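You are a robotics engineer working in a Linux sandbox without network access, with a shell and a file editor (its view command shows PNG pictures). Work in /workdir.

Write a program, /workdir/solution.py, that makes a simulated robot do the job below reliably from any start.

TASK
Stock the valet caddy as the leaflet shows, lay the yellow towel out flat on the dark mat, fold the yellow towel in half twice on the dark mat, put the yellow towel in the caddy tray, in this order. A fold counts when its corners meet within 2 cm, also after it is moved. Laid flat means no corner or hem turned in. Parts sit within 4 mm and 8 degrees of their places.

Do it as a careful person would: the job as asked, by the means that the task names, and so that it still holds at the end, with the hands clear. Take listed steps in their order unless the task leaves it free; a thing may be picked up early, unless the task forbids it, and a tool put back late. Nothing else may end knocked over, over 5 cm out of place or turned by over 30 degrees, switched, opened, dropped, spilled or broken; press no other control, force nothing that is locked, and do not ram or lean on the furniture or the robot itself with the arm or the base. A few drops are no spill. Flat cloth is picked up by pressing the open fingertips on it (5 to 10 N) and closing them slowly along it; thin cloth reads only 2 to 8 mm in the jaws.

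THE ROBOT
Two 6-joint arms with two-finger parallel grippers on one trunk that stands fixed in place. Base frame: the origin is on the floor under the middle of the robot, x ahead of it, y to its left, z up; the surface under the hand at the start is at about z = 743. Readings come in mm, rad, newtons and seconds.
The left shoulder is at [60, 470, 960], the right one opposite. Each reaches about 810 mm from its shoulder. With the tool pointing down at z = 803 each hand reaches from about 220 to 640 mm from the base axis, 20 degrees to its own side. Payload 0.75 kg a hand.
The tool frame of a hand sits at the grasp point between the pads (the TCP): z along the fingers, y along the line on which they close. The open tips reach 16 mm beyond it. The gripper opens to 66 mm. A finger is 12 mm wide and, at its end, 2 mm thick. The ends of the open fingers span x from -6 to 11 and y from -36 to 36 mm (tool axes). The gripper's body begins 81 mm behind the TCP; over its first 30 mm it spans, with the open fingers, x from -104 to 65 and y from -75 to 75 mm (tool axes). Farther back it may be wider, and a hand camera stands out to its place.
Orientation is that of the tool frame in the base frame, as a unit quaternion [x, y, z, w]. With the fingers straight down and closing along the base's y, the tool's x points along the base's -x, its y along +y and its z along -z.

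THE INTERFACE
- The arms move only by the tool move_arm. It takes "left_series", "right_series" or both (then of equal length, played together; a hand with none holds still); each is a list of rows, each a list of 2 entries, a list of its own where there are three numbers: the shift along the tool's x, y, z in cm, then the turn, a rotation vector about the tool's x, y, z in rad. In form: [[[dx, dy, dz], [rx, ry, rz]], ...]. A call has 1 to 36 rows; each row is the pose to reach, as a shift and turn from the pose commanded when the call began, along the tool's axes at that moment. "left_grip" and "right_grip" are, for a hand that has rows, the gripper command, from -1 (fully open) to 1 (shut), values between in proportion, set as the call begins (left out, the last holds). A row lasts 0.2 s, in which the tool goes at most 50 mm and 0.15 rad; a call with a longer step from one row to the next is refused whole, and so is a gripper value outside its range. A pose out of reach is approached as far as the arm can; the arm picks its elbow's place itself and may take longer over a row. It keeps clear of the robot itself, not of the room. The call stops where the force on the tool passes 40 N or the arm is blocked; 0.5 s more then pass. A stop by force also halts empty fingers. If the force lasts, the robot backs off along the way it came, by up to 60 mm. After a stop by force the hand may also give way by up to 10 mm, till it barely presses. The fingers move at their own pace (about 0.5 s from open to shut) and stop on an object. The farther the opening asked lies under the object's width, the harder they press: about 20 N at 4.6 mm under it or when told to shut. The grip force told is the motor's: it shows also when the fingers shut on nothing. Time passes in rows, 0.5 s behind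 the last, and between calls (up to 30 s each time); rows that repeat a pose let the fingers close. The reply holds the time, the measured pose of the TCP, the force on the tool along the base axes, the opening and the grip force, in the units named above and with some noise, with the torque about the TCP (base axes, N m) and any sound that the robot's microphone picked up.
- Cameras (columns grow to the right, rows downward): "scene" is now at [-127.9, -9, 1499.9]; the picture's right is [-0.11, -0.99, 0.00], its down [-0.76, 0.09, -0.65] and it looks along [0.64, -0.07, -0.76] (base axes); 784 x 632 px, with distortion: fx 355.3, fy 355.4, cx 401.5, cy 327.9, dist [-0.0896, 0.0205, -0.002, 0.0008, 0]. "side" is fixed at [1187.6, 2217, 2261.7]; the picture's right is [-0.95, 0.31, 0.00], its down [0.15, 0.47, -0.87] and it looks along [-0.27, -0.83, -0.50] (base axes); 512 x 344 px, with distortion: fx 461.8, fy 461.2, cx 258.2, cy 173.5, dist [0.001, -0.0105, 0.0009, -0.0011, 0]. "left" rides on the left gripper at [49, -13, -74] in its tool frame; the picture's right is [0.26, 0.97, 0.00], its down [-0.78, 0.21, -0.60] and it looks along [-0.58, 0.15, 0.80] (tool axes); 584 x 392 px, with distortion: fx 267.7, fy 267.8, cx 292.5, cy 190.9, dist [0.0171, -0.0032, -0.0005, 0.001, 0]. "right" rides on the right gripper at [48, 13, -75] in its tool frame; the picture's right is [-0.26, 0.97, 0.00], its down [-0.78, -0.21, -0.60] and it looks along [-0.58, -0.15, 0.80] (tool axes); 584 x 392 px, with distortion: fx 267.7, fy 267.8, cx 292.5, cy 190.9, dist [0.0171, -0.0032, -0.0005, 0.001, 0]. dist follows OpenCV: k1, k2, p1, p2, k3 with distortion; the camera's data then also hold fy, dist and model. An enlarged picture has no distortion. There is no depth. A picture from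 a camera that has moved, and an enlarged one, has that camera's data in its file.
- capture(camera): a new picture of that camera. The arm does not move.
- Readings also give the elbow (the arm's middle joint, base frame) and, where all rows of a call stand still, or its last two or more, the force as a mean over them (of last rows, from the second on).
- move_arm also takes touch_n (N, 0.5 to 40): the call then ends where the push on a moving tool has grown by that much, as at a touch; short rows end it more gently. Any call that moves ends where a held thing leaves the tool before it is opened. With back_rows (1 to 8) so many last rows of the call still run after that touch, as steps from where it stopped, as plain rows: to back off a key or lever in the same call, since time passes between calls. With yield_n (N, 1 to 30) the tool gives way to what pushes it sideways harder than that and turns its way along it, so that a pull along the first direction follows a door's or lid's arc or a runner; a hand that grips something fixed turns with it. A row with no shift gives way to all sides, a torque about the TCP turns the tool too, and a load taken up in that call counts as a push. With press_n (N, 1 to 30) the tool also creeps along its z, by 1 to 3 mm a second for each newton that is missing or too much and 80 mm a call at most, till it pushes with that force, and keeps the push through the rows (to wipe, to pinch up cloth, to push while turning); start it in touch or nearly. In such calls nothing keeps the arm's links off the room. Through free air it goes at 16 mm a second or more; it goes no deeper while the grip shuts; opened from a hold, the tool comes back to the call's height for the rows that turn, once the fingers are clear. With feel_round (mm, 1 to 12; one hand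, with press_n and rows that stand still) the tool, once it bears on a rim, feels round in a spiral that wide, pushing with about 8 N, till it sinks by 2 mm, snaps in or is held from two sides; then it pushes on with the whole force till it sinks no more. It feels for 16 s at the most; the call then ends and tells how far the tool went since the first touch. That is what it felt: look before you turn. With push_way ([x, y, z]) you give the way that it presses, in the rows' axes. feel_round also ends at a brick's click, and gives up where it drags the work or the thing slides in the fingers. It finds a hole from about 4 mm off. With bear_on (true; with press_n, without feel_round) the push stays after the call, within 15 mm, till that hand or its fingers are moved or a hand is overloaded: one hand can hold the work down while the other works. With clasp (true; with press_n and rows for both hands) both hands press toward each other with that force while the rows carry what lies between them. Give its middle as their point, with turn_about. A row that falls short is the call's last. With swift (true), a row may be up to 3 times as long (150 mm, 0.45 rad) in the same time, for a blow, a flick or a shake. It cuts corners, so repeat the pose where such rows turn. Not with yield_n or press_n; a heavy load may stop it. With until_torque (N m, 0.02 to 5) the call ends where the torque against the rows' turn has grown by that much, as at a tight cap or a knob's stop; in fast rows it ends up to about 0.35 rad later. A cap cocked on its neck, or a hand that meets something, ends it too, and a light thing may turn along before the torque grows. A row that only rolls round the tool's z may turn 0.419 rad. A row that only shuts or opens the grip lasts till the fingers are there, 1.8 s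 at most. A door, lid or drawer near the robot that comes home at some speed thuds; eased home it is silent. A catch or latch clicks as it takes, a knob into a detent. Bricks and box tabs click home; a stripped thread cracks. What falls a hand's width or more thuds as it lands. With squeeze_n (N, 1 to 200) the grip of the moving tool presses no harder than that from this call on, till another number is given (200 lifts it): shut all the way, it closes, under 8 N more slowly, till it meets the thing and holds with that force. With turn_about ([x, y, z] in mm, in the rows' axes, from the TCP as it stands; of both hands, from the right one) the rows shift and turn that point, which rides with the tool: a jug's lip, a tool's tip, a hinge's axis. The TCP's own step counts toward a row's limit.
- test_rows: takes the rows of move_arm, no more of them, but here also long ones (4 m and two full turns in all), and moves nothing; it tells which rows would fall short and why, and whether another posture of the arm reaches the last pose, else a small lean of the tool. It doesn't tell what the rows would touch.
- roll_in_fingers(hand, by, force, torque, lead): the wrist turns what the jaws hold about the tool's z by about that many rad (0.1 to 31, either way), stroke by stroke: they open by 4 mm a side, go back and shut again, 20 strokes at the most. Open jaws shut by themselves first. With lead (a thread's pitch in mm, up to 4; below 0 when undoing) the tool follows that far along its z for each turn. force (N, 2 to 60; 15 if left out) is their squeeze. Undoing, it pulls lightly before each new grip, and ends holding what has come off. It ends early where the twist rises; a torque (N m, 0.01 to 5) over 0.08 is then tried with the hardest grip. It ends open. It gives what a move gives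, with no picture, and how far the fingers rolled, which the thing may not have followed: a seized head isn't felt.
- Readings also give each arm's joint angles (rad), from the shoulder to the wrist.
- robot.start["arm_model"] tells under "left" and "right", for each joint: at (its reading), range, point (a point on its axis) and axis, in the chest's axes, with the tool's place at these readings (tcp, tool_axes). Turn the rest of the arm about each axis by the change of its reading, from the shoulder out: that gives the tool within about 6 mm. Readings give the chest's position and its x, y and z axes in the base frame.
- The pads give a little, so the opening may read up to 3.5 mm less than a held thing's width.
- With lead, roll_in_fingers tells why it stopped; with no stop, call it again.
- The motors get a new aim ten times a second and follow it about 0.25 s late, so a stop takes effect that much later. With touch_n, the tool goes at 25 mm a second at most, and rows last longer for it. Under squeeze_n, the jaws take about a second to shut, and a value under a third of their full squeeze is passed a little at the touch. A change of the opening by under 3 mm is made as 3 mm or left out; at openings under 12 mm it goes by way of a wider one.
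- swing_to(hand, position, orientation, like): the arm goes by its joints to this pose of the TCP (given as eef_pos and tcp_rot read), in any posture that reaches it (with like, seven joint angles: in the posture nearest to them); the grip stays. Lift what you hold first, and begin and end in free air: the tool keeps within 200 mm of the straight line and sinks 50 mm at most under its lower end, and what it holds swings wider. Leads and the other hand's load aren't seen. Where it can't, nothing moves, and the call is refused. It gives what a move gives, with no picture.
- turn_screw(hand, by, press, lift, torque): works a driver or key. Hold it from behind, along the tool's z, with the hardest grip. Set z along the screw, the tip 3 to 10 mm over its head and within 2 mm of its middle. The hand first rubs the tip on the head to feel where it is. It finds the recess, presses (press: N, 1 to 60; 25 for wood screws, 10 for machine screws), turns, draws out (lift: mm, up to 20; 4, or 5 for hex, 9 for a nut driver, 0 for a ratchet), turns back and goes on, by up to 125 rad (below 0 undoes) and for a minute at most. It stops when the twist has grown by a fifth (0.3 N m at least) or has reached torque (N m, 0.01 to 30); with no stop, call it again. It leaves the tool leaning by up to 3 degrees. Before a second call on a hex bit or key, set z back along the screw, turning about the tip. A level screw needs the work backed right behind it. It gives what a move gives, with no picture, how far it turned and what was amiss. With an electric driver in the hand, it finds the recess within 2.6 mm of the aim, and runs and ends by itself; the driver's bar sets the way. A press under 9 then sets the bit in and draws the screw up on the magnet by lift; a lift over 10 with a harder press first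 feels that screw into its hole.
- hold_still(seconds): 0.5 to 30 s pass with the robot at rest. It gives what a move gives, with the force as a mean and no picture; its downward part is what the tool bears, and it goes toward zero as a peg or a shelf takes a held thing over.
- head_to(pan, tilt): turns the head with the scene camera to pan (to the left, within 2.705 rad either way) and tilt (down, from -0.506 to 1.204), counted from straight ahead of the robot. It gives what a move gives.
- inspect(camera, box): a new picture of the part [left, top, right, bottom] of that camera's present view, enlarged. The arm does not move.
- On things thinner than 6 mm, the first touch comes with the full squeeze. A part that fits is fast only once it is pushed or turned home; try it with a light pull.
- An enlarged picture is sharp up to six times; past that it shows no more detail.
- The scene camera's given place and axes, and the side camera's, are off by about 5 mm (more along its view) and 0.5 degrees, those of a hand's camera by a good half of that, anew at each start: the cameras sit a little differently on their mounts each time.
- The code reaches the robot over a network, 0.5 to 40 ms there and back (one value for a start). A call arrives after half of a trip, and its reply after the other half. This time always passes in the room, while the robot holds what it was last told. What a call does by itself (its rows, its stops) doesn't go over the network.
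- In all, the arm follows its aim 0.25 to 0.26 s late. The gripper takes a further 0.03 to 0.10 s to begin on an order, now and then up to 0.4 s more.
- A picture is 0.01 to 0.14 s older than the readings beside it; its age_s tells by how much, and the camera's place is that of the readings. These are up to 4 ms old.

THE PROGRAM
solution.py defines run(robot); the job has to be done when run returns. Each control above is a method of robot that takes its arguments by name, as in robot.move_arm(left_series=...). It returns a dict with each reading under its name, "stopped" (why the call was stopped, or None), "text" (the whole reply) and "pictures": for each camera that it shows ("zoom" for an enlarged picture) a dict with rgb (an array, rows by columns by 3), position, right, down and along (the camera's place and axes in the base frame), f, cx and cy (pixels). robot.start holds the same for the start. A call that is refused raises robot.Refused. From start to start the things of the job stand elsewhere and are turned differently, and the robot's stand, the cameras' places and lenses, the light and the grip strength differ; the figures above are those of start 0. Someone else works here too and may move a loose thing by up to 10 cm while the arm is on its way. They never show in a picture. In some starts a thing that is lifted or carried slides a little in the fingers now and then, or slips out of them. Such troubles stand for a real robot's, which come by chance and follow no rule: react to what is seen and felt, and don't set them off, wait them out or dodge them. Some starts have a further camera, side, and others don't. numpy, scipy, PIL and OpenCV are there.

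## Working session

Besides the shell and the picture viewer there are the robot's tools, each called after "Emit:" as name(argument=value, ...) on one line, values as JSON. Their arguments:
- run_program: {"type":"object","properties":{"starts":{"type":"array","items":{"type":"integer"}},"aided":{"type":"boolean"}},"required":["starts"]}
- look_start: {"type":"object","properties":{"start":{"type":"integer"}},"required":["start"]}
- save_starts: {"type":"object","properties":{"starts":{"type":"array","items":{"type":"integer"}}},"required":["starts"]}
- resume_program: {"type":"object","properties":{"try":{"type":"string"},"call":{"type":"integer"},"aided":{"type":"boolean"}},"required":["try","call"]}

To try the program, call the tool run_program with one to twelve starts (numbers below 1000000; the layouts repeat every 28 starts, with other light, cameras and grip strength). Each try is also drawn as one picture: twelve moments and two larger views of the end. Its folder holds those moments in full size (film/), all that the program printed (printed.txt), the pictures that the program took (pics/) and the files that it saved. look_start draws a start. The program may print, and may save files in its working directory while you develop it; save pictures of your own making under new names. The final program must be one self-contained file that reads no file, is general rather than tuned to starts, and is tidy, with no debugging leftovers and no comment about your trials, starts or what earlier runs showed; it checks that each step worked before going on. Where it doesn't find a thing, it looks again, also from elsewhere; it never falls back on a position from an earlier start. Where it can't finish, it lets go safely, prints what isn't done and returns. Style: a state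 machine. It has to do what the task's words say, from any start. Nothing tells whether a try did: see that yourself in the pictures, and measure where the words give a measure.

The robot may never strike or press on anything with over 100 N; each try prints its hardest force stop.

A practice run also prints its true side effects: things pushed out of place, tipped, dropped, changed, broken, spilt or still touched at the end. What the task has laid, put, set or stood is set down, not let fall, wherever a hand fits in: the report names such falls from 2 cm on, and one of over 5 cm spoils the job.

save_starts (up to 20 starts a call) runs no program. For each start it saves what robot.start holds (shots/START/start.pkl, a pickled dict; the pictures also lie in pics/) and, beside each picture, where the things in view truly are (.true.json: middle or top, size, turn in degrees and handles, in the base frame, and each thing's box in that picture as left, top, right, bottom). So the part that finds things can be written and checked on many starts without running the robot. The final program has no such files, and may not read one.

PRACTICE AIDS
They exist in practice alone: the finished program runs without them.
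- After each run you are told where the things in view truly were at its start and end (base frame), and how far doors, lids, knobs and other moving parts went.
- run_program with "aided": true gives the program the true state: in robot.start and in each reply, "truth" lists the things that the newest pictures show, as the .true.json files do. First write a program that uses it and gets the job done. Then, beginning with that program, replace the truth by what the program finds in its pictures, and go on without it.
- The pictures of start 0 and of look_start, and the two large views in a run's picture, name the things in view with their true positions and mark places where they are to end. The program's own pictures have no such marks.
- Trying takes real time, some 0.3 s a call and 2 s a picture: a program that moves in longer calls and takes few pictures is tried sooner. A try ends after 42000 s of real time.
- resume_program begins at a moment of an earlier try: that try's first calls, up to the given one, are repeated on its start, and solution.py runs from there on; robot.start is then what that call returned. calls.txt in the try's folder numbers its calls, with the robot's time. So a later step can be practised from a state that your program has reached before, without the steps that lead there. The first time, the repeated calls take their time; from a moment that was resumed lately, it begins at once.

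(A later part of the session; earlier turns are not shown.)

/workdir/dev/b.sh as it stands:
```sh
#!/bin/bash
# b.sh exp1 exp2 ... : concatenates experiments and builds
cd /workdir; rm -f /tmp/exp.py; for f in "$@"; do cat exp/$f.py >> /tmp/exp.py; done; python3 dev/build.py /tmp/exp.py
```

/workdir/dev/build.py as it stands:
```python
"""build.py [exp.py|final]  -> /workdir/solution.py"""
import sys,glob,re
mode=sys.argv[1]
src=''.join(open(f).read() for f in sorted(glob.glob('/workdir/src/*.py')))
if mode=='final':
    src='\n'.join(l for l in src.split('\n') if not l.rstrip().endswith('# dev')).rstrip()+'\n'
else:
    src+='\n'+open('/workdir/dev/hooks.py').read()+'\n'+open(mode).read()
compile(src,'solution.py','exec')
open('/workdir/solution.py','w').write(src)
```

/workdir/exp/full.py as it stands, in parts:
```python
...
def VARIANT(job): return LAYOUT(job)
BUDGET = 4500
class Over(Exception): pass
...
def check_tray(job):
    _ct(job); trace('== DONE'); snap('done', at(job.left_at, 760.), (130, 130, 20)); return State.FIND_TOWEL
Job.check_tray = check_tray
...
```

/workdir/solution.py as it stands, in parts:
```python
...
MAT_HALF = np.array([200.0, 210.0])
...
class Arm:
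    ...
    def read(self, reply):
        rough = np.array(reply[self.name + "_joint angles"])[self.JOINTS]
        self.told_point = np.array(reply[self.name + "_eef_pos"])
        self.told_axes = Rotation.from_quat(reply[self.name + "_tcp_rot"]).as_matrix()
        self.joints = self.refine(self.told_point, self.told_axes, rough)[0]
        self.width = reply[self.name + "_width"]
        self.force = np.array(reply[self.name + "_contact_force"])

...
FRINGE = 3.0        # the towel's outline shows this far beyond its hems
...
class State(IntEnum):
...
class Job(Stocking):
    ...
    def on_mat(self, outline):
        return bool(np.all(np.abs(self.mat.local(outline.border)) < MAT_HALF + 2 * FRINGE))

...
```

View /workdir/view/a.png

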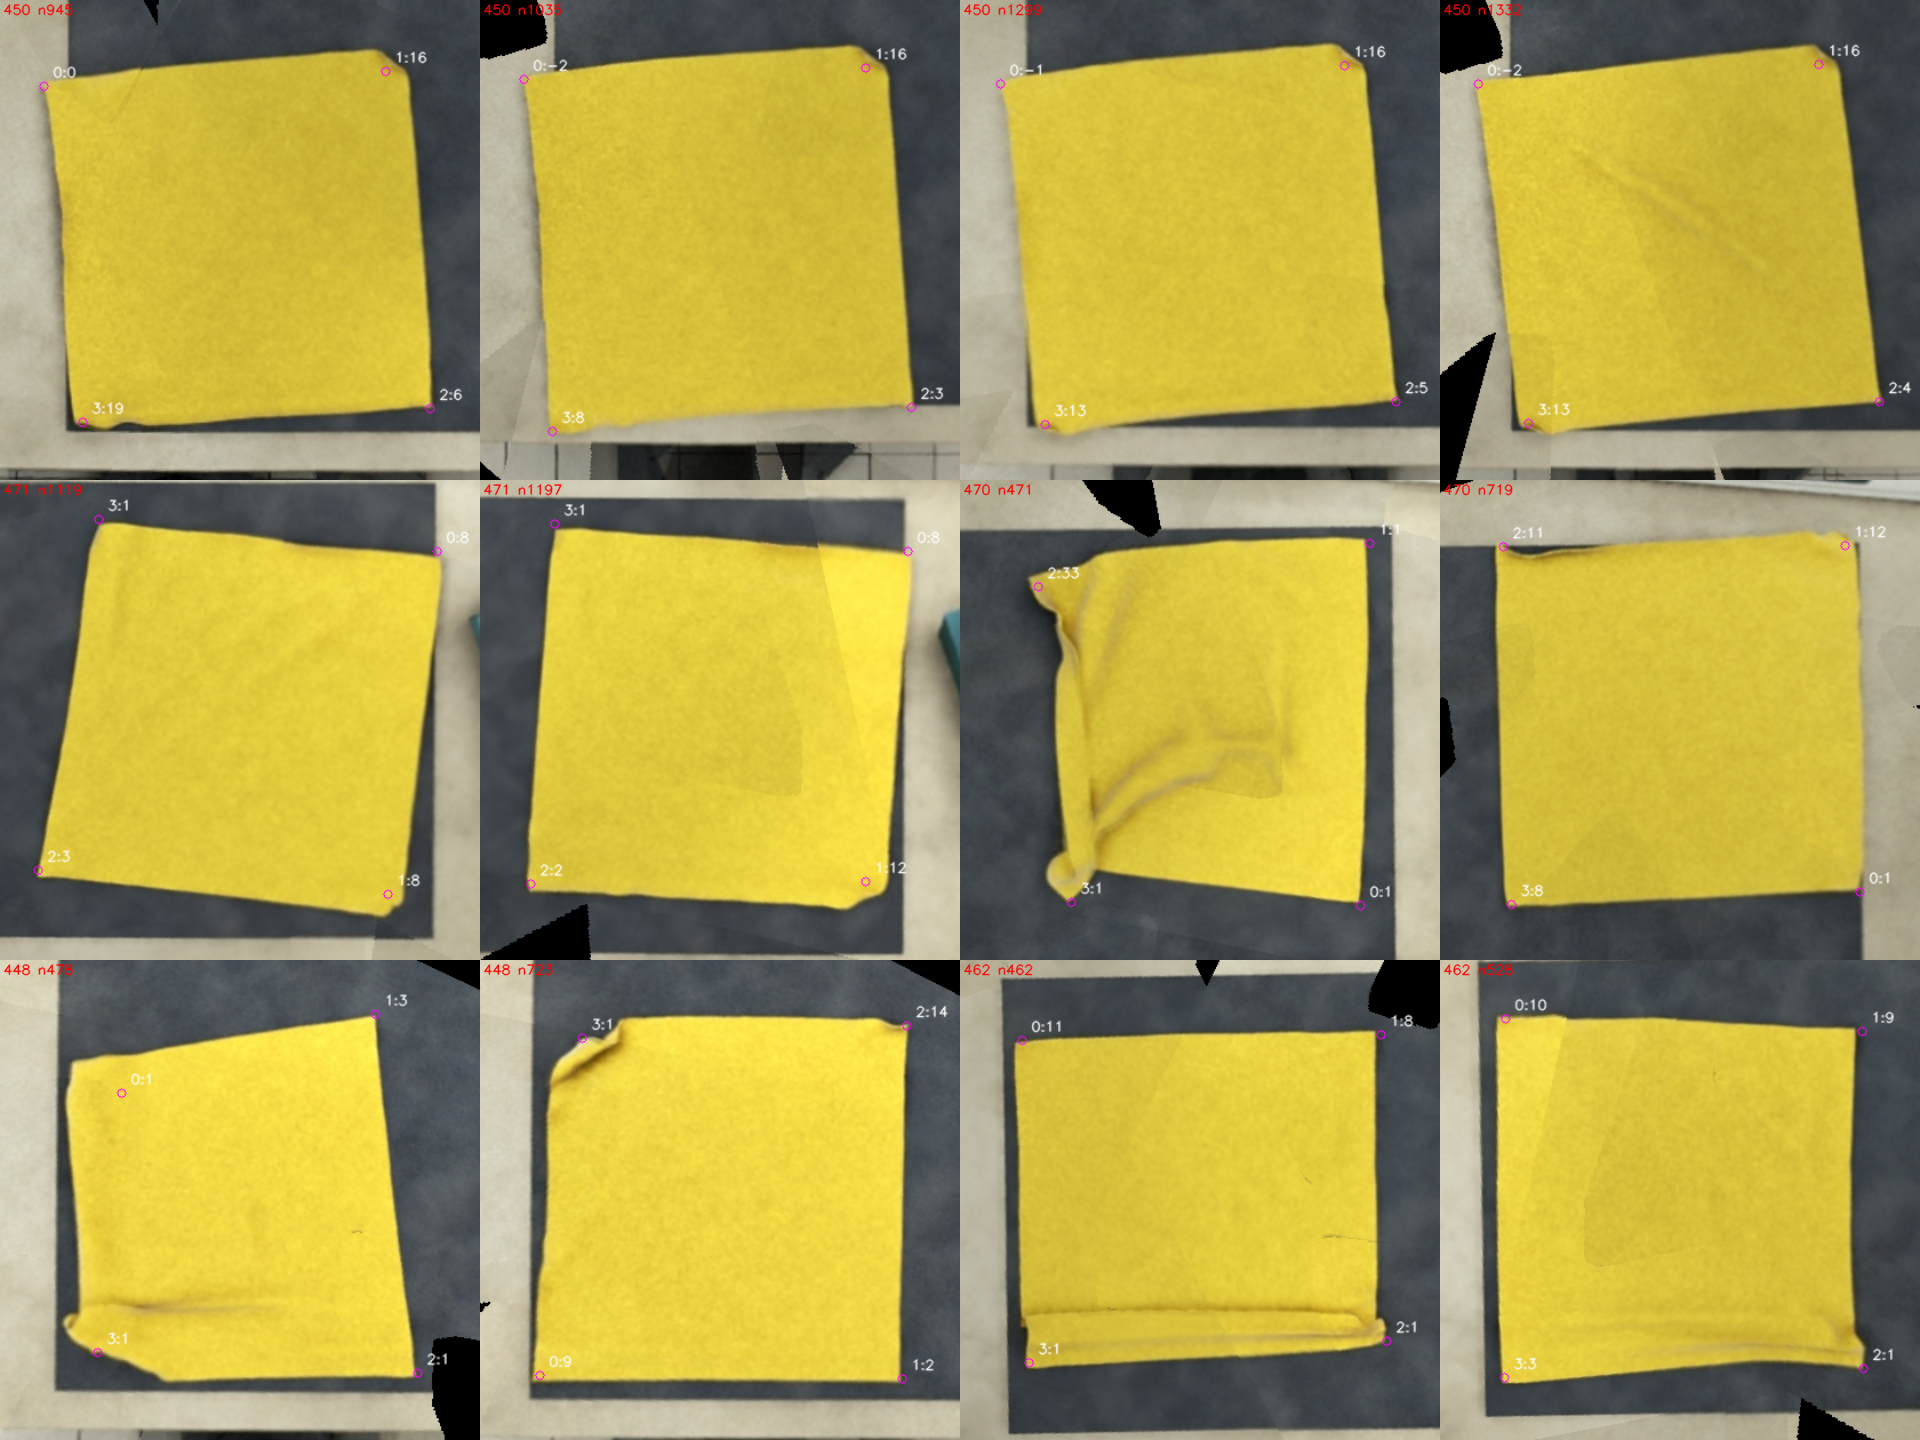

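```bash
cd /workdir; python3 - <<'E'
import sys; sys.path.insert(0,'dev'); from edit import *
sub(J,("< MAT_HALF + 2 * FRINGE))","< MAT_HALF + 4 * FRINGE))"))
sub('/workdir/exp/full.py',("BUDGET = 4500","BUDGET = 2600"),("(130, 130, 20)); return State.FIND_TOWEL","(130, 130, 20)); return State.DONE"))
E
dev/b.sh full; cp -r src src_146; python3 -c "import ast;ast.parse(open('solution.py').read())"
```

```text
(no output)
```

Emit:
run_program(starts=[477,479,480,481,482,485,486,489,492,495,496,501], aided=true)

```text
start 477: the program ran to its end; ended at 1015 s after 654 calls; force stops 0; side effects: none; picture: runs/146_start477/film.png
truly, at the start (base frame, mm): valet caddy middle [439.0, -522.0, 760.0], turned 40.0 degrees; glass cleaner bottle middle [367.0, 435.0, 800.0], turned 121.0 degrees; wax bottle middle [318.0, 204.0, 800.0], turned -105.0 degrees; wheel cleaner bottle middle [328.0, 309.0, 800.0], turned -101.0 degrees; touch-up paint stick middle [248.0, 214.0, 782.0], turned -25.0 degrees; lacquer stick middle [327.0, 373.0, 782.0], turned 0.0 degrees; door seal stick middle [234.0, 355.0, 782.0], turned 169.0 degrees; lock oil stick middle [272.0, 308.0, 782.0], turned 165.0 degrees; yellow towel middle [555.0, 270.0, 762.0], its own corners [[553.0, 299.0, 741.0], [642.0, 264.0, 749.0], [637.0, 253.0, 774.0], [411.0, 285.0, 743.0]], 24% lying open; dark mat top [435.0, -60.0, 743.0], turned -90.0 degrees; caddy tray top [477.0, -567.0, 744.0], turned 40.0 degrees
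truly, at the end (base frame, mm): valet caddy middle [439.0, -522.0, 760.0], turned 40.0 degrees; glass cleaner bottle middle [305.0, -468.0, 808.0], turned -12.0 degrees; wax bottle middle [358.0, -425.0, 808.0], turned 110.0 degrees; wheel cleaner bottle middle [409.0, -381.0, 808.0], turned 61.0 degrees; touch-up paint stick middle [337.0, -518.0, 790.0], turned 52.0 degrees; lacquer stick middle [376.0, -487.0, 790.0], turned -159.0 degrees; door seal stick middle [415.0, -453.0, 790.0], turned 177.0 degrees; lock oil stick middle [455.0, -421.0, 790.0], turned -110.0 degrees; yellow towel middle [477.0, -562.0, 752.0], its own corners [[468.0, -678.0, 759.0], [452.0, -673.0, 745.0], [449.0, -675.0, 747.0], [423.0, -556.0, 754.0]], 25% lying open; dark mat top [435.0, -60.0, 743.0], turned -90.0 degrees; caddy tray top [477.0, -567.0, 744.0], turned 40.0 degrees

start 479: the program ran to its end; ended at 926 s after 629 calls; force stops 0; side effects: none; picture: runs/146_start479/film.png
truly, at the start (base frame, mm): valet caddy middle [388.0, -419.0, 760.0], turned -96.0 degrees; glass cleaner bottle middle [223.0, 265.0, 800.0], turned 141.0 degrees; wax bottle middle [310.0, 257.0, 800.0], turned -130.0 degrees; wheel cleaner bottle middle [218.0, 481.0, 800.0], turned -55.0 degrees; touch-up paint stick middle [288.0, 331.0, 782.0], turned -143.0 degrees; lacquer stick middle [192.0, 346.0, 782.0], turned 170.0 degrees; door seal stick middle [320.0, 520.0, 782.0], turned -83.0 degrees; lock oil stick middle [383.0, 431.0, 782.0], turned 105.0 degrees; yellow towel middle [491.0, 307.0, 760.0], its own corners [[504.0, 342.0, 741.0], [582.0, 278.0, 774.0], [580.0, 320.0, 769.0], [343.0, 269.0, 742.0]], 28% lying open; dark mat top [385.0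, -10.0, 743.0], turned -90.0 degrees; caddy tray top [329.0, -413.0, 744.0], turned -96.0 degrees
truly, at the end (base frame, mm): valet caddy middle [388.0, -419.0, 760.0], turned -96.0 degrees; wax bottle middle [515.0, -432.0, 808.0], turned -114.0 degrees; wheel cleaner bottle middle [508.0, -500.0, 808.0], turned -121.0 degrees; touch-up paint stick middle [463.0, -350.0, 790.0], turned 109.0 degrees; lacquer stick middle [459.0, -400.0, 790.0], turned 66.0 degrees; door seal stick middle [453.0, -452.0, 790.0], turned 136.0 degrees; lock oil stick middle [448.0, -502.0, 790.0], turned -20.0 degrees; yellow towel middle [429.0, -89.0, 747.0], its own corners [[288.0, -174.0, 744.0], [585.0, -128.0, 744.0], [581.0, -153.0, 744.0], [271.0, -161.0, 747.0]], 48% lying open; dark mat top [385.0, -10.0, 743.0], turned -90.0 degrees; caddy tray top [329.0, -413.0, 744.0], turned -96.0 degrees
MATCH_ONCE: a corner of the towel is turned in

start 480: the program ran to its end; ended at 1069 s after 698 calls; force stops 0; side effects: none; picture: runs/146_start480/film.png
truly, at the start (base frame, mm): valet caddy middle [420.0, -564.0, 760.0], turned -47.0 degrees; glass cleaner bottle middle [329.0, 307.0, 800.0], turned -85.0 degrees; wax bottle middle [303.0, 135.0, 800.0], turned -50.0 degrees; wheel cleaner bottle middle [309.0, 224.0, 800.0], turned -102.0 degrees; touch-up paint stick middle [435.0, 355.0, 782.0], turned 176.0 degrees; lacquer stick middle [310.0, 398.0, 782.0], turned 10.0 degrees; door seal stick middle [240.0, 232.0, 782.0], turned -13.0 degrees; lock oil stick middle [396.0, 410.0, 782.0], turned -148.0 degrees; yellow towel middle [501.0, 238.0, 758.0], its own corners [[481.0, 268.0, 742.0], [577.0, 173.0, 762.0], [555.0, 165.0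, 769.0], [373.0, 314.0, 741.0]], 31% lying open; dark mat top [435.0, -110.0, 743.0], turned -90.0 degrees; caddy tray top [377.0, -605.0, 744.0], turned -47.0 degrees
truly, at the end (base frame, mm): valet caddy middle [420.0, -564.0, 760.0], turned -47.0 degrees; glass cleaner bottle middle [467.0, -428.0, 808.0], turned 164.0 degrees; wax bottle middle [513.0, -476.0, 808.0], turned 139.0 degrees; wheel cleaner bottle middle [559.0, -527.0, 808.0], turned -169.0 degrees; touch-up paint stick middle [418.0, -462.0, 790.0], turned 105.0 degrees; lacquer stick middle [452.0, -498.0, 790.0], turned -23.0 degrees; door seal stick middle [487.0, -536.0, 790.0], turned -18.0 degrees; lock oil stick middle [522.0, -573.0, 790.0], turned 179.0 degrees; yellow towel middle [370.0, -609.0, 752.0], its own corners [[272.0, -602.0, 762.0], [269.0, -600.0, 745.0], [266.0, -613.0, 746.0], [268.0, -609.0, 748.0]], 23% lying open; dark mat top [435.0, -110.0, 743.0], turned -90.0 degrees; caddy tray top [377.0, -605.0, 744.0], turned -47.0 degrees

start 481: the program ran to its end; ended at 1171 s after 756 calls; force stops 0; side effects: none; picture: runs/146_start481/film.png
truly, at the start (base frame, mm): valet caddy middle [531.0, -583.0, 760.0], turned -31.0 degrees; glass cleaner bottle middle [467.0, 308.0, 800.0], turned -119.0 degrees; wax bottle middle [324.0, 342.0, 800.0], turned -11.0 degrees; wheel cleaner bottle middle [360.0, 181.0, 800.0], turned 109.0 degrees; touch-up paint stick middle [394.0, 265.0, 782.0], turned -8.0 degrees; lacquer stick middle [330.0, 115.0, 782.0], turned 87.0 degrees; door seal stick middle [343.0, 266.0, 782.0], turned 169.0 degrees; lock oil stick middle [389.0, 118.0, 782.0], turned 159.0 degrees; yellow towel middle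 [602.0, 248.0, 759.0], its own corners [[578.0, 275.0, 741.0], [691.0, 199.0, 759.0], [647.0, 211.0, 779.0], [491.0, 319.0, 748.0]], 28% lying open; dark mat top [485.0, -160.0, 743.0], turned -90.0 degrees; caddy tray top [501.0, -634.0, 744.0], turned -31.0 degrees
truly, at the end (base frame, mm): valet caddy middle [531.0, -583.0, 760.0], turned -31.0 degrees; glass cleaner bottle middle [536.0, -439.0, 808.0], turned 127.0 degrees; wax bottle middle [595.0, -473.0, 808.0], turned -109.0 degrees; wheel cleaner bottle middle [655.0, -508.0, 808.0], turned 173.0 degrees; touch-up paint stick middle [499.0, -485.0, 790.0], turned -87.0 degrees; lacquer stick middle [543.0, -510.0, 790.0], turned 48.0 degrees; door seal stick middle [587.0, -537.0, 790.0], turned 89.0 degrees; lock oil stick middle [631.0, -563.0, 790.0], turned 146.0 degrees; yellow towel middle [505.0, -643.0, 752.0], its own corners [[419.0, -682.0, 755.0], [452.0, -679.0, 745.0], [403.0, -683.0, 745.0], [409.0, -682.0, 747.0]], 25% lying open; dark mat top [485.0, -160.0, 743.0], turned -90.0 degrees; caddy tray top [501.0, -634.0, 744.0], turned -31.0 degrees

start 482: the program ran to its end; ended at 1087 s after 719 calls; force stops 0; side effects: none; picture: runs/146_start482/film.png
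truly, at the start (base frame, mm): valet caddy middle [467.0, -399.0, 760.0], turned -69.0 degrees; glass cleaner bottle middle [425.0, 508.0, 800.0], turned -137.0 degrees; wax bottle middle [380.0, 303.0, 800.0], turned -114.0 degrees; wheel cleaner bottle middle [337.0, 534.0, 800.0], turned 111.0 degrees; touch-up paint stick middle [298.0, 329.0, 782.0], turned 84.0 degrees; lacquer stick middle [251.0, 454.0, 782.0], turned -164.0 degrees; door seal stick middle [250.0, 288.0, 782.0], turned 157.0 degrees; lock oil stick middle [332.0, 416.0, 782.0], turned 85.0 degrees; yellow towel middle [593.0, 409.0, 760.0], its own corners [[589.0, 421.0, 743.0], [666.0, 361.0, 750.0], [615.0, 404.0, 771.0], [452.0, 466.0, 741.0]], 27% lying open; dark mat top [435.0, 40.0, 743.0], turned -90.0 degrees; caddy tray top [411.0, -420.0, 744.0], turned -69.0 degrees
truly, at the end (base frame, mm): valet caddy middle [466.0, -399.0, 760.0], turned -69.0 degrees; glass cleaner bottle middle [560.0, -291.0, 808.0], turned -65.0 degrees; wax bottle middle [586.0, -354.0, 808.0], turned 160.0 degrees; wheel cleaner bottle middle [610.0, -419.0, 808.0], turned 50.0 degrees; touch-up paint stick middle [504.0, -304.0, 790.0], turned 38.0 degrees; lacquer stick middle [522.0, -351.0, 790.0], turned 154.0 degrees; door seal stick middle [539.0, -400.0, 790.0], turned 169.0 degrees; lock oil stick middle [556.0, -447.0, 790.0], turned 35.0 degrees; yellow towel middle [402.0, -423.0, 749.0], its own corners [[310.0, -379.0, 757.0], [308.0, -378.0, 745.0], [304.0, -383.0, 750.0], [308.0, -380.0, 755.0]], 25% lying open; dark mat top [435.0, 40.0, 743.0], turned -90.0 degrees; caddy tray top [411.0, -420.0, 744.0], turned -69.0 degrees

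start 485: the program ran to its end; ended at 828 s after 422 calls; force stops 0; side effects: none; picture: runs/146_start485/film.png
truly, at the start (base frame, mm): valet caddy middle [474.0, -373.0, 760.0], turned -56.0 degrees; glass cleaner bottle middle [313.0, 474.0, 800.0], turned -174.0 degrees; wax bottle middle [374.0, 313.0, 800.0], turned -97.0 degrees; wheel cleaner bottle middle [336.0, 559.0, 800.0], turned -101.0 degrees; touch-up paint stick middle [274.0, 347.0, 782.0], turned -16.0 degrees; lacquer stick middle [297.0, 295.0, 782.0], turned -86.0 degrees; door seal stick middle [486.0, 538.0, 782.0], turned -131.0 degrees; lock oil stick middle [337.0, 399.0, 782.0], turned 142.0 degrees; yellow towel middle [581.0, 369.0, 763.0], its own corners [[580.0, 399.0, 741.0], [660.0, 349.0, 741.0], [656.0, 371.0, 770.0], [440.0, 388.0, 743.0]], 24% lying open; dark mat top [435.0, 40.0, 743.0], turned -90.0 degrees; caddy tray top [425.0, -406.0, 744.0], turned -56.0 degrees
truly, at the end (base frame, mm): valet caddy middle [474.0, -373.0, 760.0], turned -56.0 degrees; glass cleaner bottle middle [541.0, -244.0, 808.0], turned -18.0 degrees; wax bottle middle [579.0, -300.0, 808.0], turned -176.0 degrees; wheel cleaner bottle middle [293.0, 79.0, 764.0], turned -171.0 degrees; touch-up paint stick middle [274.0, 347.0, 782.0], turned -16.0 degrees; lacquer stick middle [297.0, 295.0, 782.0], turned -86.0 degrees; door seal stick middle [486.0, 538.0, 782.0], turned -131.0 degrees; lock oil stick middle [337.0, 399.0, 782.0], turned 142.0 degrees; yellow towel middle [581.0, 369.0, 763.0], its own corners [[580.0, 399.0, 741.0], [660.0, 349.0, 741.0], [656.0, 371.0, 770.0], [440.0, 388.0, 743.0]], 24% lying open; dark mat top [435.0, 40.0,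 743.0], turned -90.0 degrees; caddy tray top [425.0, -406.0, 744.0], turned -56.0 degrees
HAND_OVER: a part is not in the fingers
HAND_OVER: a part is not in the fingers
HAND_OVER: the wheel cleaner bottle is not where it was
SEAT_PART: a part is not in the fingers
SEAT_PART: the wheel cleaner bottle is not where it was
HAND_OVER: the wheel cleaner bottle is not where it was
SEAT_PART: the wheel cleaner bottle is not where it was
HAND_OVER: the wheel cleaner bottle is not where it was
HAND_OVER: the wheel cleaner bottle is not where it was
Not done: stock the caddy; lay the towel out flat; fold it twice; put it in the tray

start 486: the program ran to its end; ended at 1150 s after 783 calls; force stops 0; side effects: none; picture: runs/146_start486/film.png
truly, at the start (base frame, mm): valet caddy middle [502.0, -479.0, 760.0], turned -169.0 degrees; glass cleaner bottle middle [393.0, 438.0, 800.0], turned -73.0 degrees; wax bottle middle [359.0, 197.0, 800.0], turned -104.0 degrees; wheel cleaner bottle middle [327.0, 273.0, 800.0], turned -110.0 degrees; touch-up paint stick middle [303.0, 379.0, 782.0], turned -118.0 degrees; lacquer stick middle [279.0, 164.0, 782.0], turned 142.0 degrees; door seal stick middle [555.0, 165.0, 782.0], turned 46.0 degrees; lock oil stick middle [241.0, 288.0, 782.0], turned -48.0 degrees; yellow towel middle [543.0, 358.0, 758.0], its own corners [[552.0, 365.0, 742.0], [621.0, 284.0, 762.0], [581.0, 283.0, 757.0], [409.0, 425.0, 741.0]], 30% lying open; dark mat top [435.0, -60.0, 743.0], turned -90.0 degrees; caddy tray top [491.0, -421.0, 744.0], turned -169.0 degrees
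truly, at the end (base frame, mm): valet caddy middle [502.0, -479.0, 760.0], turned -169.0 degrees; glass cleaner bottle middle [592.0, -591.0, 808.0], turned 27.0 degrees; wax bottle middle [526.0, -603.0, 808.0], turned 44.0 degrees; wheel cleaner bottle middle [459.0, -617.0, 808.0], turned 140.0 degrees; touch-up paint stick middle [590.0, -532.0, 790.0], turned 10.0 degrees; lacquer stick middle [539.0, -542.0, 790.0], turned -5.0 degrees; door seal stick middle [491.0, -550.0, 790.0], turned -100.0 degrees; lock oil stick middle [440.0, -561.0, 790.0], turned -158.0 degrees; yellow towel middle [486.0, -417.0, 750.0], its own corners [[537.0, -332.0, 758.0], [538.0, -325.0, 745.0], [538.0, -332.0, 747.0], [535.0, -323.0, 755.0]], 25% lying open; dark mat top [435.0, -60.0, 743.0], turned -90.0 degrees; caddy tray top [491.0, -421.0, 744.0], turned -169.0 degrees
FIND_PARTS: not all parts are to be seen

start 489: the program ran to its end; ended at 1184 s after 741 calls; force stops 0; side effects: none; picture: runs/146_start489/film.png
truly, at the start (base frame, mm): valet caddy middle [350.0, -482.0, 760.0], turned 6.0 degrees; glass cleaner bottle middle [272.0, 342.0, 800.0], turned -94.0 degrees; wax bottle middle [360.0, 210.0, 800.0], turned 155.0 degrees; wheel cleaner bottle middle [410.0, 448.0, 800.0], turned 47.0 degrees; touch-up paint stick middle [240.0, 403.0, 782.0], turned 166.0 degrees; lacquer stick middle [335.0, 344.0, 782.0], turned -30.0 degrees; door seal stick middle [299.0, 216.0, 782.0], turned 44.0 degrees; lock oil stick middle [335.0, 411.0, 782.0], turned 80.0 degrees; yellow towel middle [571.0, 299.0, 755.0], its own corners [[570.0, 306.0, 741.0], [650.0, 271.0, 741.0], [536.0, 232.0, 763.0], [431.0, 387.0, 741.0]],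 31% lying open; dark mat top [435.0, -60.0, 743.0], turned -90.0 degrees; caddy tray top [356.0, -541.0, 744.0], turned 6.0 degrees
truly, at the end (base frame, mm): valet caddy middle [350.0, -482.0, 760.0], turned 6.0 degrees; glass cleaner bottle middle [268.0, -363.0, 808.0], turned -178.0 degrees; wax bottle middle [335.0, -355.0, 808.0], turned 85.0 degrees; wheel cleaner bottle middle [404.0, -349.0, 808.0], turned 86.0 degrees; touch-up paint stick middle [266.0, -422.0, 790.0], turned 117.0 degrees; lacquer stick middle [318.0, -418.0, 790.0], turned -31.0 degrees; door seal stick middle [367.0, -412.0, 790.0], turned 65.0 degrees; lock oil stick middle [418.0, -407.0, 790.0], turned 110.0 degrees; yellow towel middle [433.0, -104.0, 747.0], its own corners [[277.0, -181.0, 744.0], [579.0, -151.0, 745.0], [593.0, -178.0, 744.0], [283.0, -167.0, 744.0]], 49% lying open; dark mat top [435.0, -60.0, 743.0], turned -90.0 degrees; caddy tray top [357.0, -541.0, 744.0], turned 6.0 degrees; valet leaflet middle [812.0, -260.0, 873.0], turned -90.0 degrees
CHECK_STOCK: the touch-up paint stick does not stand in its hole
MATCH_ONCE: the towel's corners lie too far apart

start 492: the program ran to its end; ended at 910 s after 586 calls; force stops 0; side effects: none; picture: runs/146_start492/film.png
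truly, at the start (base frame, mm): valet caddy middle [397.0, -395.0, 760.0], turned 7.0 degrees; glass cleaner bottle middle [378.0, 518.0, 800.0], turned -16.0 degrees; wax bottle middle [248.0, 299.0, 800.0], turned -114.0 degrees; wheel cleaner bottle middle [346.0, 345.0, 800.0], turned -91.0 degrees; touch-up paint stick middle [412.0, 302.0, 782.0], turned -93.0 degrees; lacquer stick middle [311.0, 466.0, 782.0], turned -4.0 degrees; door seal stick middle [314.0, 421.0, 782.0], turned 164.0 degrees; lock oil stick middle [254.0, 441.0, 782.0], turned 134.0 degrees; yellow towel middle [534.0, 409.0, 758.0], its own corners [[505.0, 413.0, 741.0], [608.0, 319.0, 742.0], [596.0, 358.0, 744.0], [392.0, 442.0, 741.0]], 28% lying open; dark mat top [435.0, 40.0, 743.0], turned -90.0 degrees; caddy tray top [404.0, -454.0, 744.0], turned 7.0 degrees
truly, at the end (base frame, mm): valet caddy middle [397.0, -395.0, 760.0], turned 7.0 degrees; glass cleaner bottle middle [314.0, -278.0, 808.0], turned -114.0 degrees; wax bottle middle [381.0, -268.0, 808.0], turned -174.0 degrees; wheel cleaner bottle middle [450.0, -260.0, 808.0], turned -37.0 degrees; touch-up paint stick middle [312.0, -337.0, 790.0], turned -105.0 degrees; lacquer stick middle [363.0, -330.0, 790.0], turned -38.0 degrees; door seal stick middle [414.0, -325.0, 790.0], turned 19.0 degrees; lock oil stick middle [465.0, -317.0, 790.0], turned 149.0 degrees; yellow towel middle [381.0, -90.0, 750.0], its own corners [[437.0, -152.0, 766.0], [434.0, -162.0, 746.0], [462.0, -176.0, 744.0], [446.0, -167.0, 751.0]], 27% lying open; dark mat top [435.0, 40.0, 743.0], turned -90.0 degrees; caddy tray top [404.0, -454.0, 744.0], turned 7.0 degrees; valet leaflet middle [759.0, -71.0, 873.0], turned -93.0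 degrees
MATCH_AGAIN: the second fold is not even

start 495: the program ran to its end; ended at 1053 s after 705 calls; force stops 0; side effects: none; picture: runs/146_start495/film.png
truly, at the start (base frame, mm): valet caddy middle [394.0, -407.0, 760.0], turned 88.0 degrees; glass cleaner bottle middle [368.0, 267.0, 800.0], turned -125.0 degrees; wax bottle middle [517.0, 468.0, 800.0], turned -104.0 degrees; wheel cleaner bottle middle [398.0, 511.0, 800.0], turned -166.0 degrees; touch-up paint stick middle [316.0, 440.0, 782.0], turned 60.0 degrees; lacquer stick middle [269.0, 238.0, 782.0], turned -70.0 degrees; door seal stick middle [329.0, 363.0, 782.0], turned -35.0 degrees; lock oil stick middle [248.0, 300.0, 782.0], turned -169.0 degrees; yellow towel middle [554.0, 319.0, 761.0], its own corners [[557.0, 332.0, 741.0], [646.0, 289.0, 757.0], [552.0, 248.0, 761.0], [417.0, 368.0, 741.0]], 29% lying open; dark mat top [435.0, -10.0, 743.0], turned -90.0 degrees; caddy tray top [453.0, -408.0, 744.0], turned 88.0 degrees
truly, at the end (base frame, mm): valet caddy middle [394.0, -407.0, 760.0], turned 88.0 degrees; glass cleaner bottle middle [265.0, -471.0, 808.0], turned -165.0 degrees; wax bottle middle [266.0, -403.0, 808.0], turned 152.0 degrees; wheel cleaner bottle middle [268.0, -335.0, 808.0], turned -2.0 degrees; touch-up paint stick middle [324.0, -481.0, 790.0], turned 71.0 degrees; lacquer stick middle [325.0, -430.0, 790.0], turned -150.0 degrees; door seal stick middle [327.0, -380.0, 790.0], turned -128.0 degrees; lock oil stick middle [328.0, -328.0, 790.0], turned -46.0 degrees; yellow towel middle [451.0, -409.0, 750.0], its own corners [[528.0, -477.0, 764.0], [525.0, -482.0, 745.0], [533.0, -477.0, 747.0], [530.0, -478.0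, 748.0]], 23% lying open; dark mat top [435.0, -10.0, 743.0], turned -90.0 degrees; caddy tray top [453.0, -408.0, 744.0], turned 88.0 degrees

start 496: the program ran to its end; ended at 1348 s after 812 calls; force stops 0; side effects: none; picture: runs/146_start496/film.png
truly, at the start (base frame, mm): valet caddy middle [442.0, -457.0, 760.0], turned -96.0 degrees; glass cleaner bottle middle [334.0, 312.0, 800.0], turned -152.0 degrees; wax bottle middle [422.0, 144.0, 800.0], turned -100.0 degrees; wheel cleaner bottle middle [424.0, 393.0, 800.0], turned -161.0 degrees; touch-up paint stick middle [341.0, 148.0, 782.0], turned 133.0 degrees; lacquer stick middle [357.0, 252.0, 782.0], turned 65.0 degrees; door seal stick middle [359.0, 421.0, 782.0], turned -88.0 degrees; lock oil stick middle [314.0, 201.0, 782.0], turned -76.0 degrees; yellow towel middle [632.0, 224.0, 761.0], its own corners [[600.0, 220.0, 742.0], [721.0, 210.0, 750.0], [721.0, 235.0, 778.0], [493.0, 199.0, 741.0]], 24% lying open; dark mat top [485.0, -110.0, 743.0], turned -90.0 degrees; caddy tray top [383.0, -451.0, 744.0], turned -96.0 degrees
truly, at the end (base frame, mm): valet caddy middle [442.0, -457.0, 760.0], turned -96.0 degrees; glass cleaner bottle middle [575.0, -402.0, 808.0], turned 48.0 degrees; wax bottle middle [569.0, -470.0, 808.0], turned -180.0 degrees; wheel cleaner bottle middle [562.0, -538.0, 808.0], turned 149.0 degrees; touch-up paint stick middle [518.0, -387.0, 790.0], turned 47.0 degrees; lacquer stick middle [513.0, -438.0, 790.0], turned 6.0 degrees; door seal stick middle [508.0, -489.0, 790.0], turned 157.0 degrees; lock oil stick middle [503.0, -539.0, 790.0], turned -99.0 degrees; yellow towel middle [436.0, -29.0, 745.0], its own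 corners [[580.0, 141.0, 748.0], [589.0, -151.0, 752.0], [291.0, -203.0, 744.0], [279.0, 107.0, 743.0]], 91% lying open; dark mat top [485.0, -110.0, 743.0], turned -90.0 degrees; caddy tray top [383.0, -451.0, 744.0], turned -96.0 degrees; valet leaflet middle [798.0, -309.0, 873.0], turned -107.0 degrees
MATCH_ONCE: the towel's corners lie too far apart

start 501: the program ran to its end; ended at 1075 s after 713 calls; force stops 0; side effects: none; picture: runs/146_start501/film.png
truly, at the start (base frame, mm): valet caddy middle [513.0, -365.0, 760.0], turned -12.0 degrees; glass cleaner bottle middle [269.0, 479.0, 800.0], turned -76.0 degrees; wax bottle middle [342.0, 296.0, 800.0], turned -97.0 degrees; wheel cleaner bottle middle [330.0, 376.0, 800.0], turned -14.0 degrees; touch-up paint stick middle [415.0, 500.0, 782.0], turned -47.0 degrees; lacquer stick middle [256.0, 340.0, 782.0], turned -54.0 degrees; door seal stick middle [331.0, 453.0, 782.0], turned 34.0 degrees; lock oil stick middle [273.0, 421.0, 782.0], turned -161.0 degrees; yellow towel middle [552.0, 447.0, 755.0], its own corners [[557.0, 467.0, 741.0], [617.0, 397.0, 741.0], [540.0, 395.0, 753.0], [470.0, 579.0, 741.0]], 29% lying open; dark mat top [435.0, 40.0, 743.0], turned -90.0 degrees; caddy tray top [501.0, -423.0, 744.0], turned -12.0 degrees
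truly, at the end (base frame, mm): valet caddy middle [513.0, -365.0, 760.0], turned -12.0 degrees; glass cleaner bottle middle [472.0, -228.0, 808.0], turned -134.0 degrees; wax bottle middle [538.0, -242.0, 808.0], turned 67.0 degrees; wheel cleaner bottle middle [607.0, -255.0, 808.0], turned -86.0 degrees; touch-up paint stick middle [452.0, -284.0, 790.0], turned -146.0 degrees; lacquer stick middle [501.0, -294.0, 790.0], turned -35.0 degrees; door seal stick middle [553.0, -304.0, 790.0], turned -36.0 degrees; lock oil stick middle [601.0, -314.0, 790.0], turned 109.0 degrees; yellow towel middle [503.0, -426.0, 750.0], its own corners [[417.0, -488.0, 753.0], [415.0, -473.0, 747.0], [419.0, -480.0, 747.0], [411.0, -484.0, 749.0]], 25% lying open; dark mat top [435.0, 40.0, 743.0], turned -90.0 degrees; caddy tray top [501.0, -423.0, 744.0], turned -12.0 degrees
```

```bash
cd /workdir/dev; python3 sq.py 146; python3 t10.py 146; python3 t3.py 146; python3 t6.py 146; python3 t8.py 146
```

```text
477 D O 453:100 F1 MATCH_ONCE F2 MATCH_AGAIN ST C DONE 1992r
479 D O 502:93 STRETCH 527:97 F1 MATCH_ONCE !is turned in 1705r
480 D O 464:95 STRETCH 496:99 F1 MATCH_ONCE F2 MATCH_AGAIN ST C DONE 2124r
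481 D O 474:94 STRETCH 504:95 STRETCH 531:98 F1 MATCH_ONCE F2 MATCH_AGAIN ST C DONE 2250r
482 D O 465:100 F1 MATCH_ONCE F2 MATCH_AGAIN ST C DONE 2190r
485 !in the fingers !in the fingers !where it was !in the fingers !where it was !where it was !where it was !where it was !where it was 879r
486 !to be seen D O 502:99 F1 MATCH_ONCE F2 MATCH_AGAIN ST C DONE 2266r
489 !in its hole D O 533:99 STRETCH 568:96 STRETCH 605:96 S 640:97 F1 MATCH_ONCE !too far apart 2039r
492 D O 457:98 F1 MATCH_ONCE F2 MATCH_AGAIN !is not even 1722r
495 D O 465:99 F1 MATCH_ONCE F2 MATCH_AGAIN ST C DONE 2125r
496 D O 466:98 F1 MATCH_ONCE !too far apart D O 669:88 STRETCH 700:88 STRETCH 728:79 STRETCH 755:84 STRETCH 784:87 STRETCH 812:91 2488r
501 D O 467:99 F1 MATCH_ONCE F2 MATCH_AGAIN ST C DONE 2124r
146 477 O1/0 z5,1,3,7     l  -2   0 s  21  21 w2.0 6.4 | hung dz   4 -26 dy  30   6 | laid   7  -1 dx  21 -94 | wide  -6   1
146 479 O1/0 z2,1,3,9     l   0   0 s  24  27 w2.1 3.2 | hung dz  21 -14 dy  24   8 | laid  31   9 dx   7   6 | wide  13  -1
146 480 O1/0 z1,1,5,4     l   0  -1 s  21  18 w1.9 2.2 | hung dz  -1 -10 dy  12  18 | laid   7  24 dx  -3   8 | wide  -9   6
146 481 O1/0 z2,1,1,4     l  -1   2 s  19  26 w2.1 1.7 | hung dz  -9 -12 dy  14  44 | laid   4  18 dx -13 -30 | wide  -4  10
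146 482 O1/0 z6,4,1,1     l   0   0 s  25  20 w1.7 2.0 | hung dz   2  -8 dy  29  11 | laid  14   7 dx   0  -2 | wide  -2   0
146 486 O1/0 z1,1,1,1     l   0  -1 s  21  20 w1.8 7.3 | hung dz   2 -40 dy   2  25 | laid  18 -40 dx  15  16 | wide  -4   1
146 489 S1/1 z14,1,1,11   l  -1  -1 s  21  18 w1.8 2.1 | hung dz -27 -35 dy  20  30 | laid -27 -30 dx  14   5 | wide   6   0
146 492 O1/0 z1,1,1,3     l   0  -2 s  25  23 w2.1 3.4 | hung dz   6  -2 dy   2  20 | laid   9  11 dx -20  -5 | wide  -8   2
146 495 O1/0 z10,1,1,7    l  -1  -1 s  21  22 w1.9 1.9 | hung dz   1 -10 dy  12  33 | laid   4  26 dx   2   9 | wide -11   8
146 496 O1/0 z3,1,2,5     l   0   1 s  17  18 w10.7 5.7 | hung dz  -1  -2 dy  10  18 | laid   7  29 dx -18  -4 | wide   1   4
146 501 O1/0 z1,1,1,11    l   0   0 s  23  28 w2.0 3.7 | hung dz   5  11 dy   1  32 | laid  14  12 dx  -2   0 | wide  -3  -3
146_start477 r2.4 l2.4 z3,4=5,9 far(3,-19) >(1,-18) rough 144/145 F2 1,-11 -55,-126 -5,3 z14 tray 131/131 tidied 130/130 DONE
146_start480 r3.3 l10.4 z3,4=24,14 far(-5,6) >(-2,4) rough 26/30 F2 0,5 7,-2 4,-7 z18 tray 17/23 tidied 13/20 DONE
146_start481 r2.5 l1.9 z3,4=28,14 far(-12,16) >(2,7) rough 23/25 F2 4,10 0,2 -3,-6 z13 tray 46/46 tidied 49/49 DONE
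146_start482 r5.0 l0.0 l2.0 z3,4=16,9 far(-3,3) >(-3,1) rough 24/28 F2 -4,6 2,2 0,-1 z15 tray 13/17 tidied 7/12 DONE
146_start486 r2.8 l2.1 z3,4=24,11 far(-20,9) >(-7,2) rough 15/21 F2 -4,8 0,17 4,6 z12 tray 40/40 tidied 9/14 DONE
146_start492 r2.3 l0.0 l2.3 z3,4=24,21 far(-5,28) >(11,21) even
146_start495 r3.1 l0.0 l0.0 l3.6 z3,4=22,21 far(2,-2) >(2,-2) rough 21/28 F2 3,5 0,2 7,-4 z19 tray 5/18 tidied 9/19 DONE
146_start501 r2.4 l2.2 z3,4=23,19 far(-12,7) >(-12,6) rough 15/16 F2 -13,9 -1,20 -4,19 z8 tray 14/14 tidied 15/16 DONE
146_start477 5.6 5.6 5.6 5.2 5.2 5.6      held 2,-4 -54,-93 -3,8      laid 86,100 | 8,-19 -55,-98 -2,-5
146_start480 4.1 3.7 3.7 3.7 3.7 3.7      held 0,5 6,-4 1,-9          laid 81,112 | -2,-2 -1,-10 0,-16
146_start481 5.0 4.8 4.8 4.6 4.6 4.6      held 4,14 -1,7 -3,-3        laid 19,98 | 38,24 40,15 32,9
146_start482 7.6 6.2 6.2 5.3 5.3 5.3 5.6  held -4,6 2,1 1,-2          laid 75,115 | 3,-6 7,-8 6,-12
146_start486 3.5 3.5 3.5 3.5 3.5 3.5      held -2,7 2,16 6,4          laid 59,126 | 22,-24 26,-17 25,-31
146_start495 4.6 4.3 4.3 4.3 4.3 4.3      held 2,2 0,0 4,-5           laid 72,108 | -2,3 -1,0 0,-1
146_start501 9.2 8.4 8.4 4.2 4.0 4.0      held -12,11 -1,21 -3,18     laid 74,106 | -2,3 11,4 6,7
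146_start477 tilt+0.00 yaw+1.5 dip 6 6 6 6 6 6 6 7 6 | z 2.2 2.2 2.0 2.3 2.4 2.7 3.0 3.1 | w5.6 w5.6 [138 132  39 132]
146_start480 tilt+0.00 yaw+1.5 dip 6 6 6 6 6 7 7 7 7 | z 1.9 2.1 1.9 1.8 1.8 2.1 2.6 3.2 | w4.1 w3.7 [134 130 125 122]
146_start481 tilt-0.00 yaw+1.5 dip 6 6 6 5 5 5 5 5 5 | z 3.6 3.4 3.2 3.3 3.6 3.8 4.0 4.3 | w5.0 w4.6 [ 98 132 125 116]
146_start482 tilt+0.00 yaw-1.5 dip 6 6 6 6 6 7 7 7 6 | z 3.3 3.3 2.8 2.4 2.4 2.6 3.2 3.5 | w7.6 w5.6 [137 134 134 131]
146_start486 tilt+0.00 yaw-1.6 dip 6 6 6 6 6 6 6 6 6 | z 2.7 2.7 2.4 2.3 2.5 2.6 3.1 4.2 | w3.5 w3.5 [134 125 132 121]
146_start495 tilt+0.00 yaw-1.6 dip 6 6 6 6 7 7 7 7 6 | z 2.2 2.1 2.1 2.1 1.9 2.2 2.4 3.0 | w4.6 w4.3 [132 134 132 130]
146_start501 tilt+0.00 yaw+1.6 dip 6 6 6 5 5 6 6 6 5 | z 3.4 3.4 2.8 2.9 2.9 3.3 3.7 3.8 | w9.2 w4.0 [133 134 143 143]
```

```bash
cd /workdir; ls; wc -l src/*.py; diff -rq src src_146; nproc; uptime
```

```text
dev
exp
pics
runs
shots
solution.py
src
src_044
src_046
src_047
src_048
src_081
src_089
src_094
src_110
src_113
src_114
src_117
src_129
src_135
src_136
src_137
src_138
src_146
start0
view
    32 src/00_head.py
   183 src/10_geometry.py
   347 src/20_arm.py
   140 src/30_calibration.py
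   293 src/40_kit.py
   240 src/50_handling.py
   247 src/60_towel.py
   386 src/70_cloth.py
   231 src/80_stock.py
   515 src/90_towel_job.py
    35 src/95_run.py
  2649 total
2
 16:53:36 up 1 day,  9:50,  0 users,  load average: 0.19, 0.11, 0.16
```

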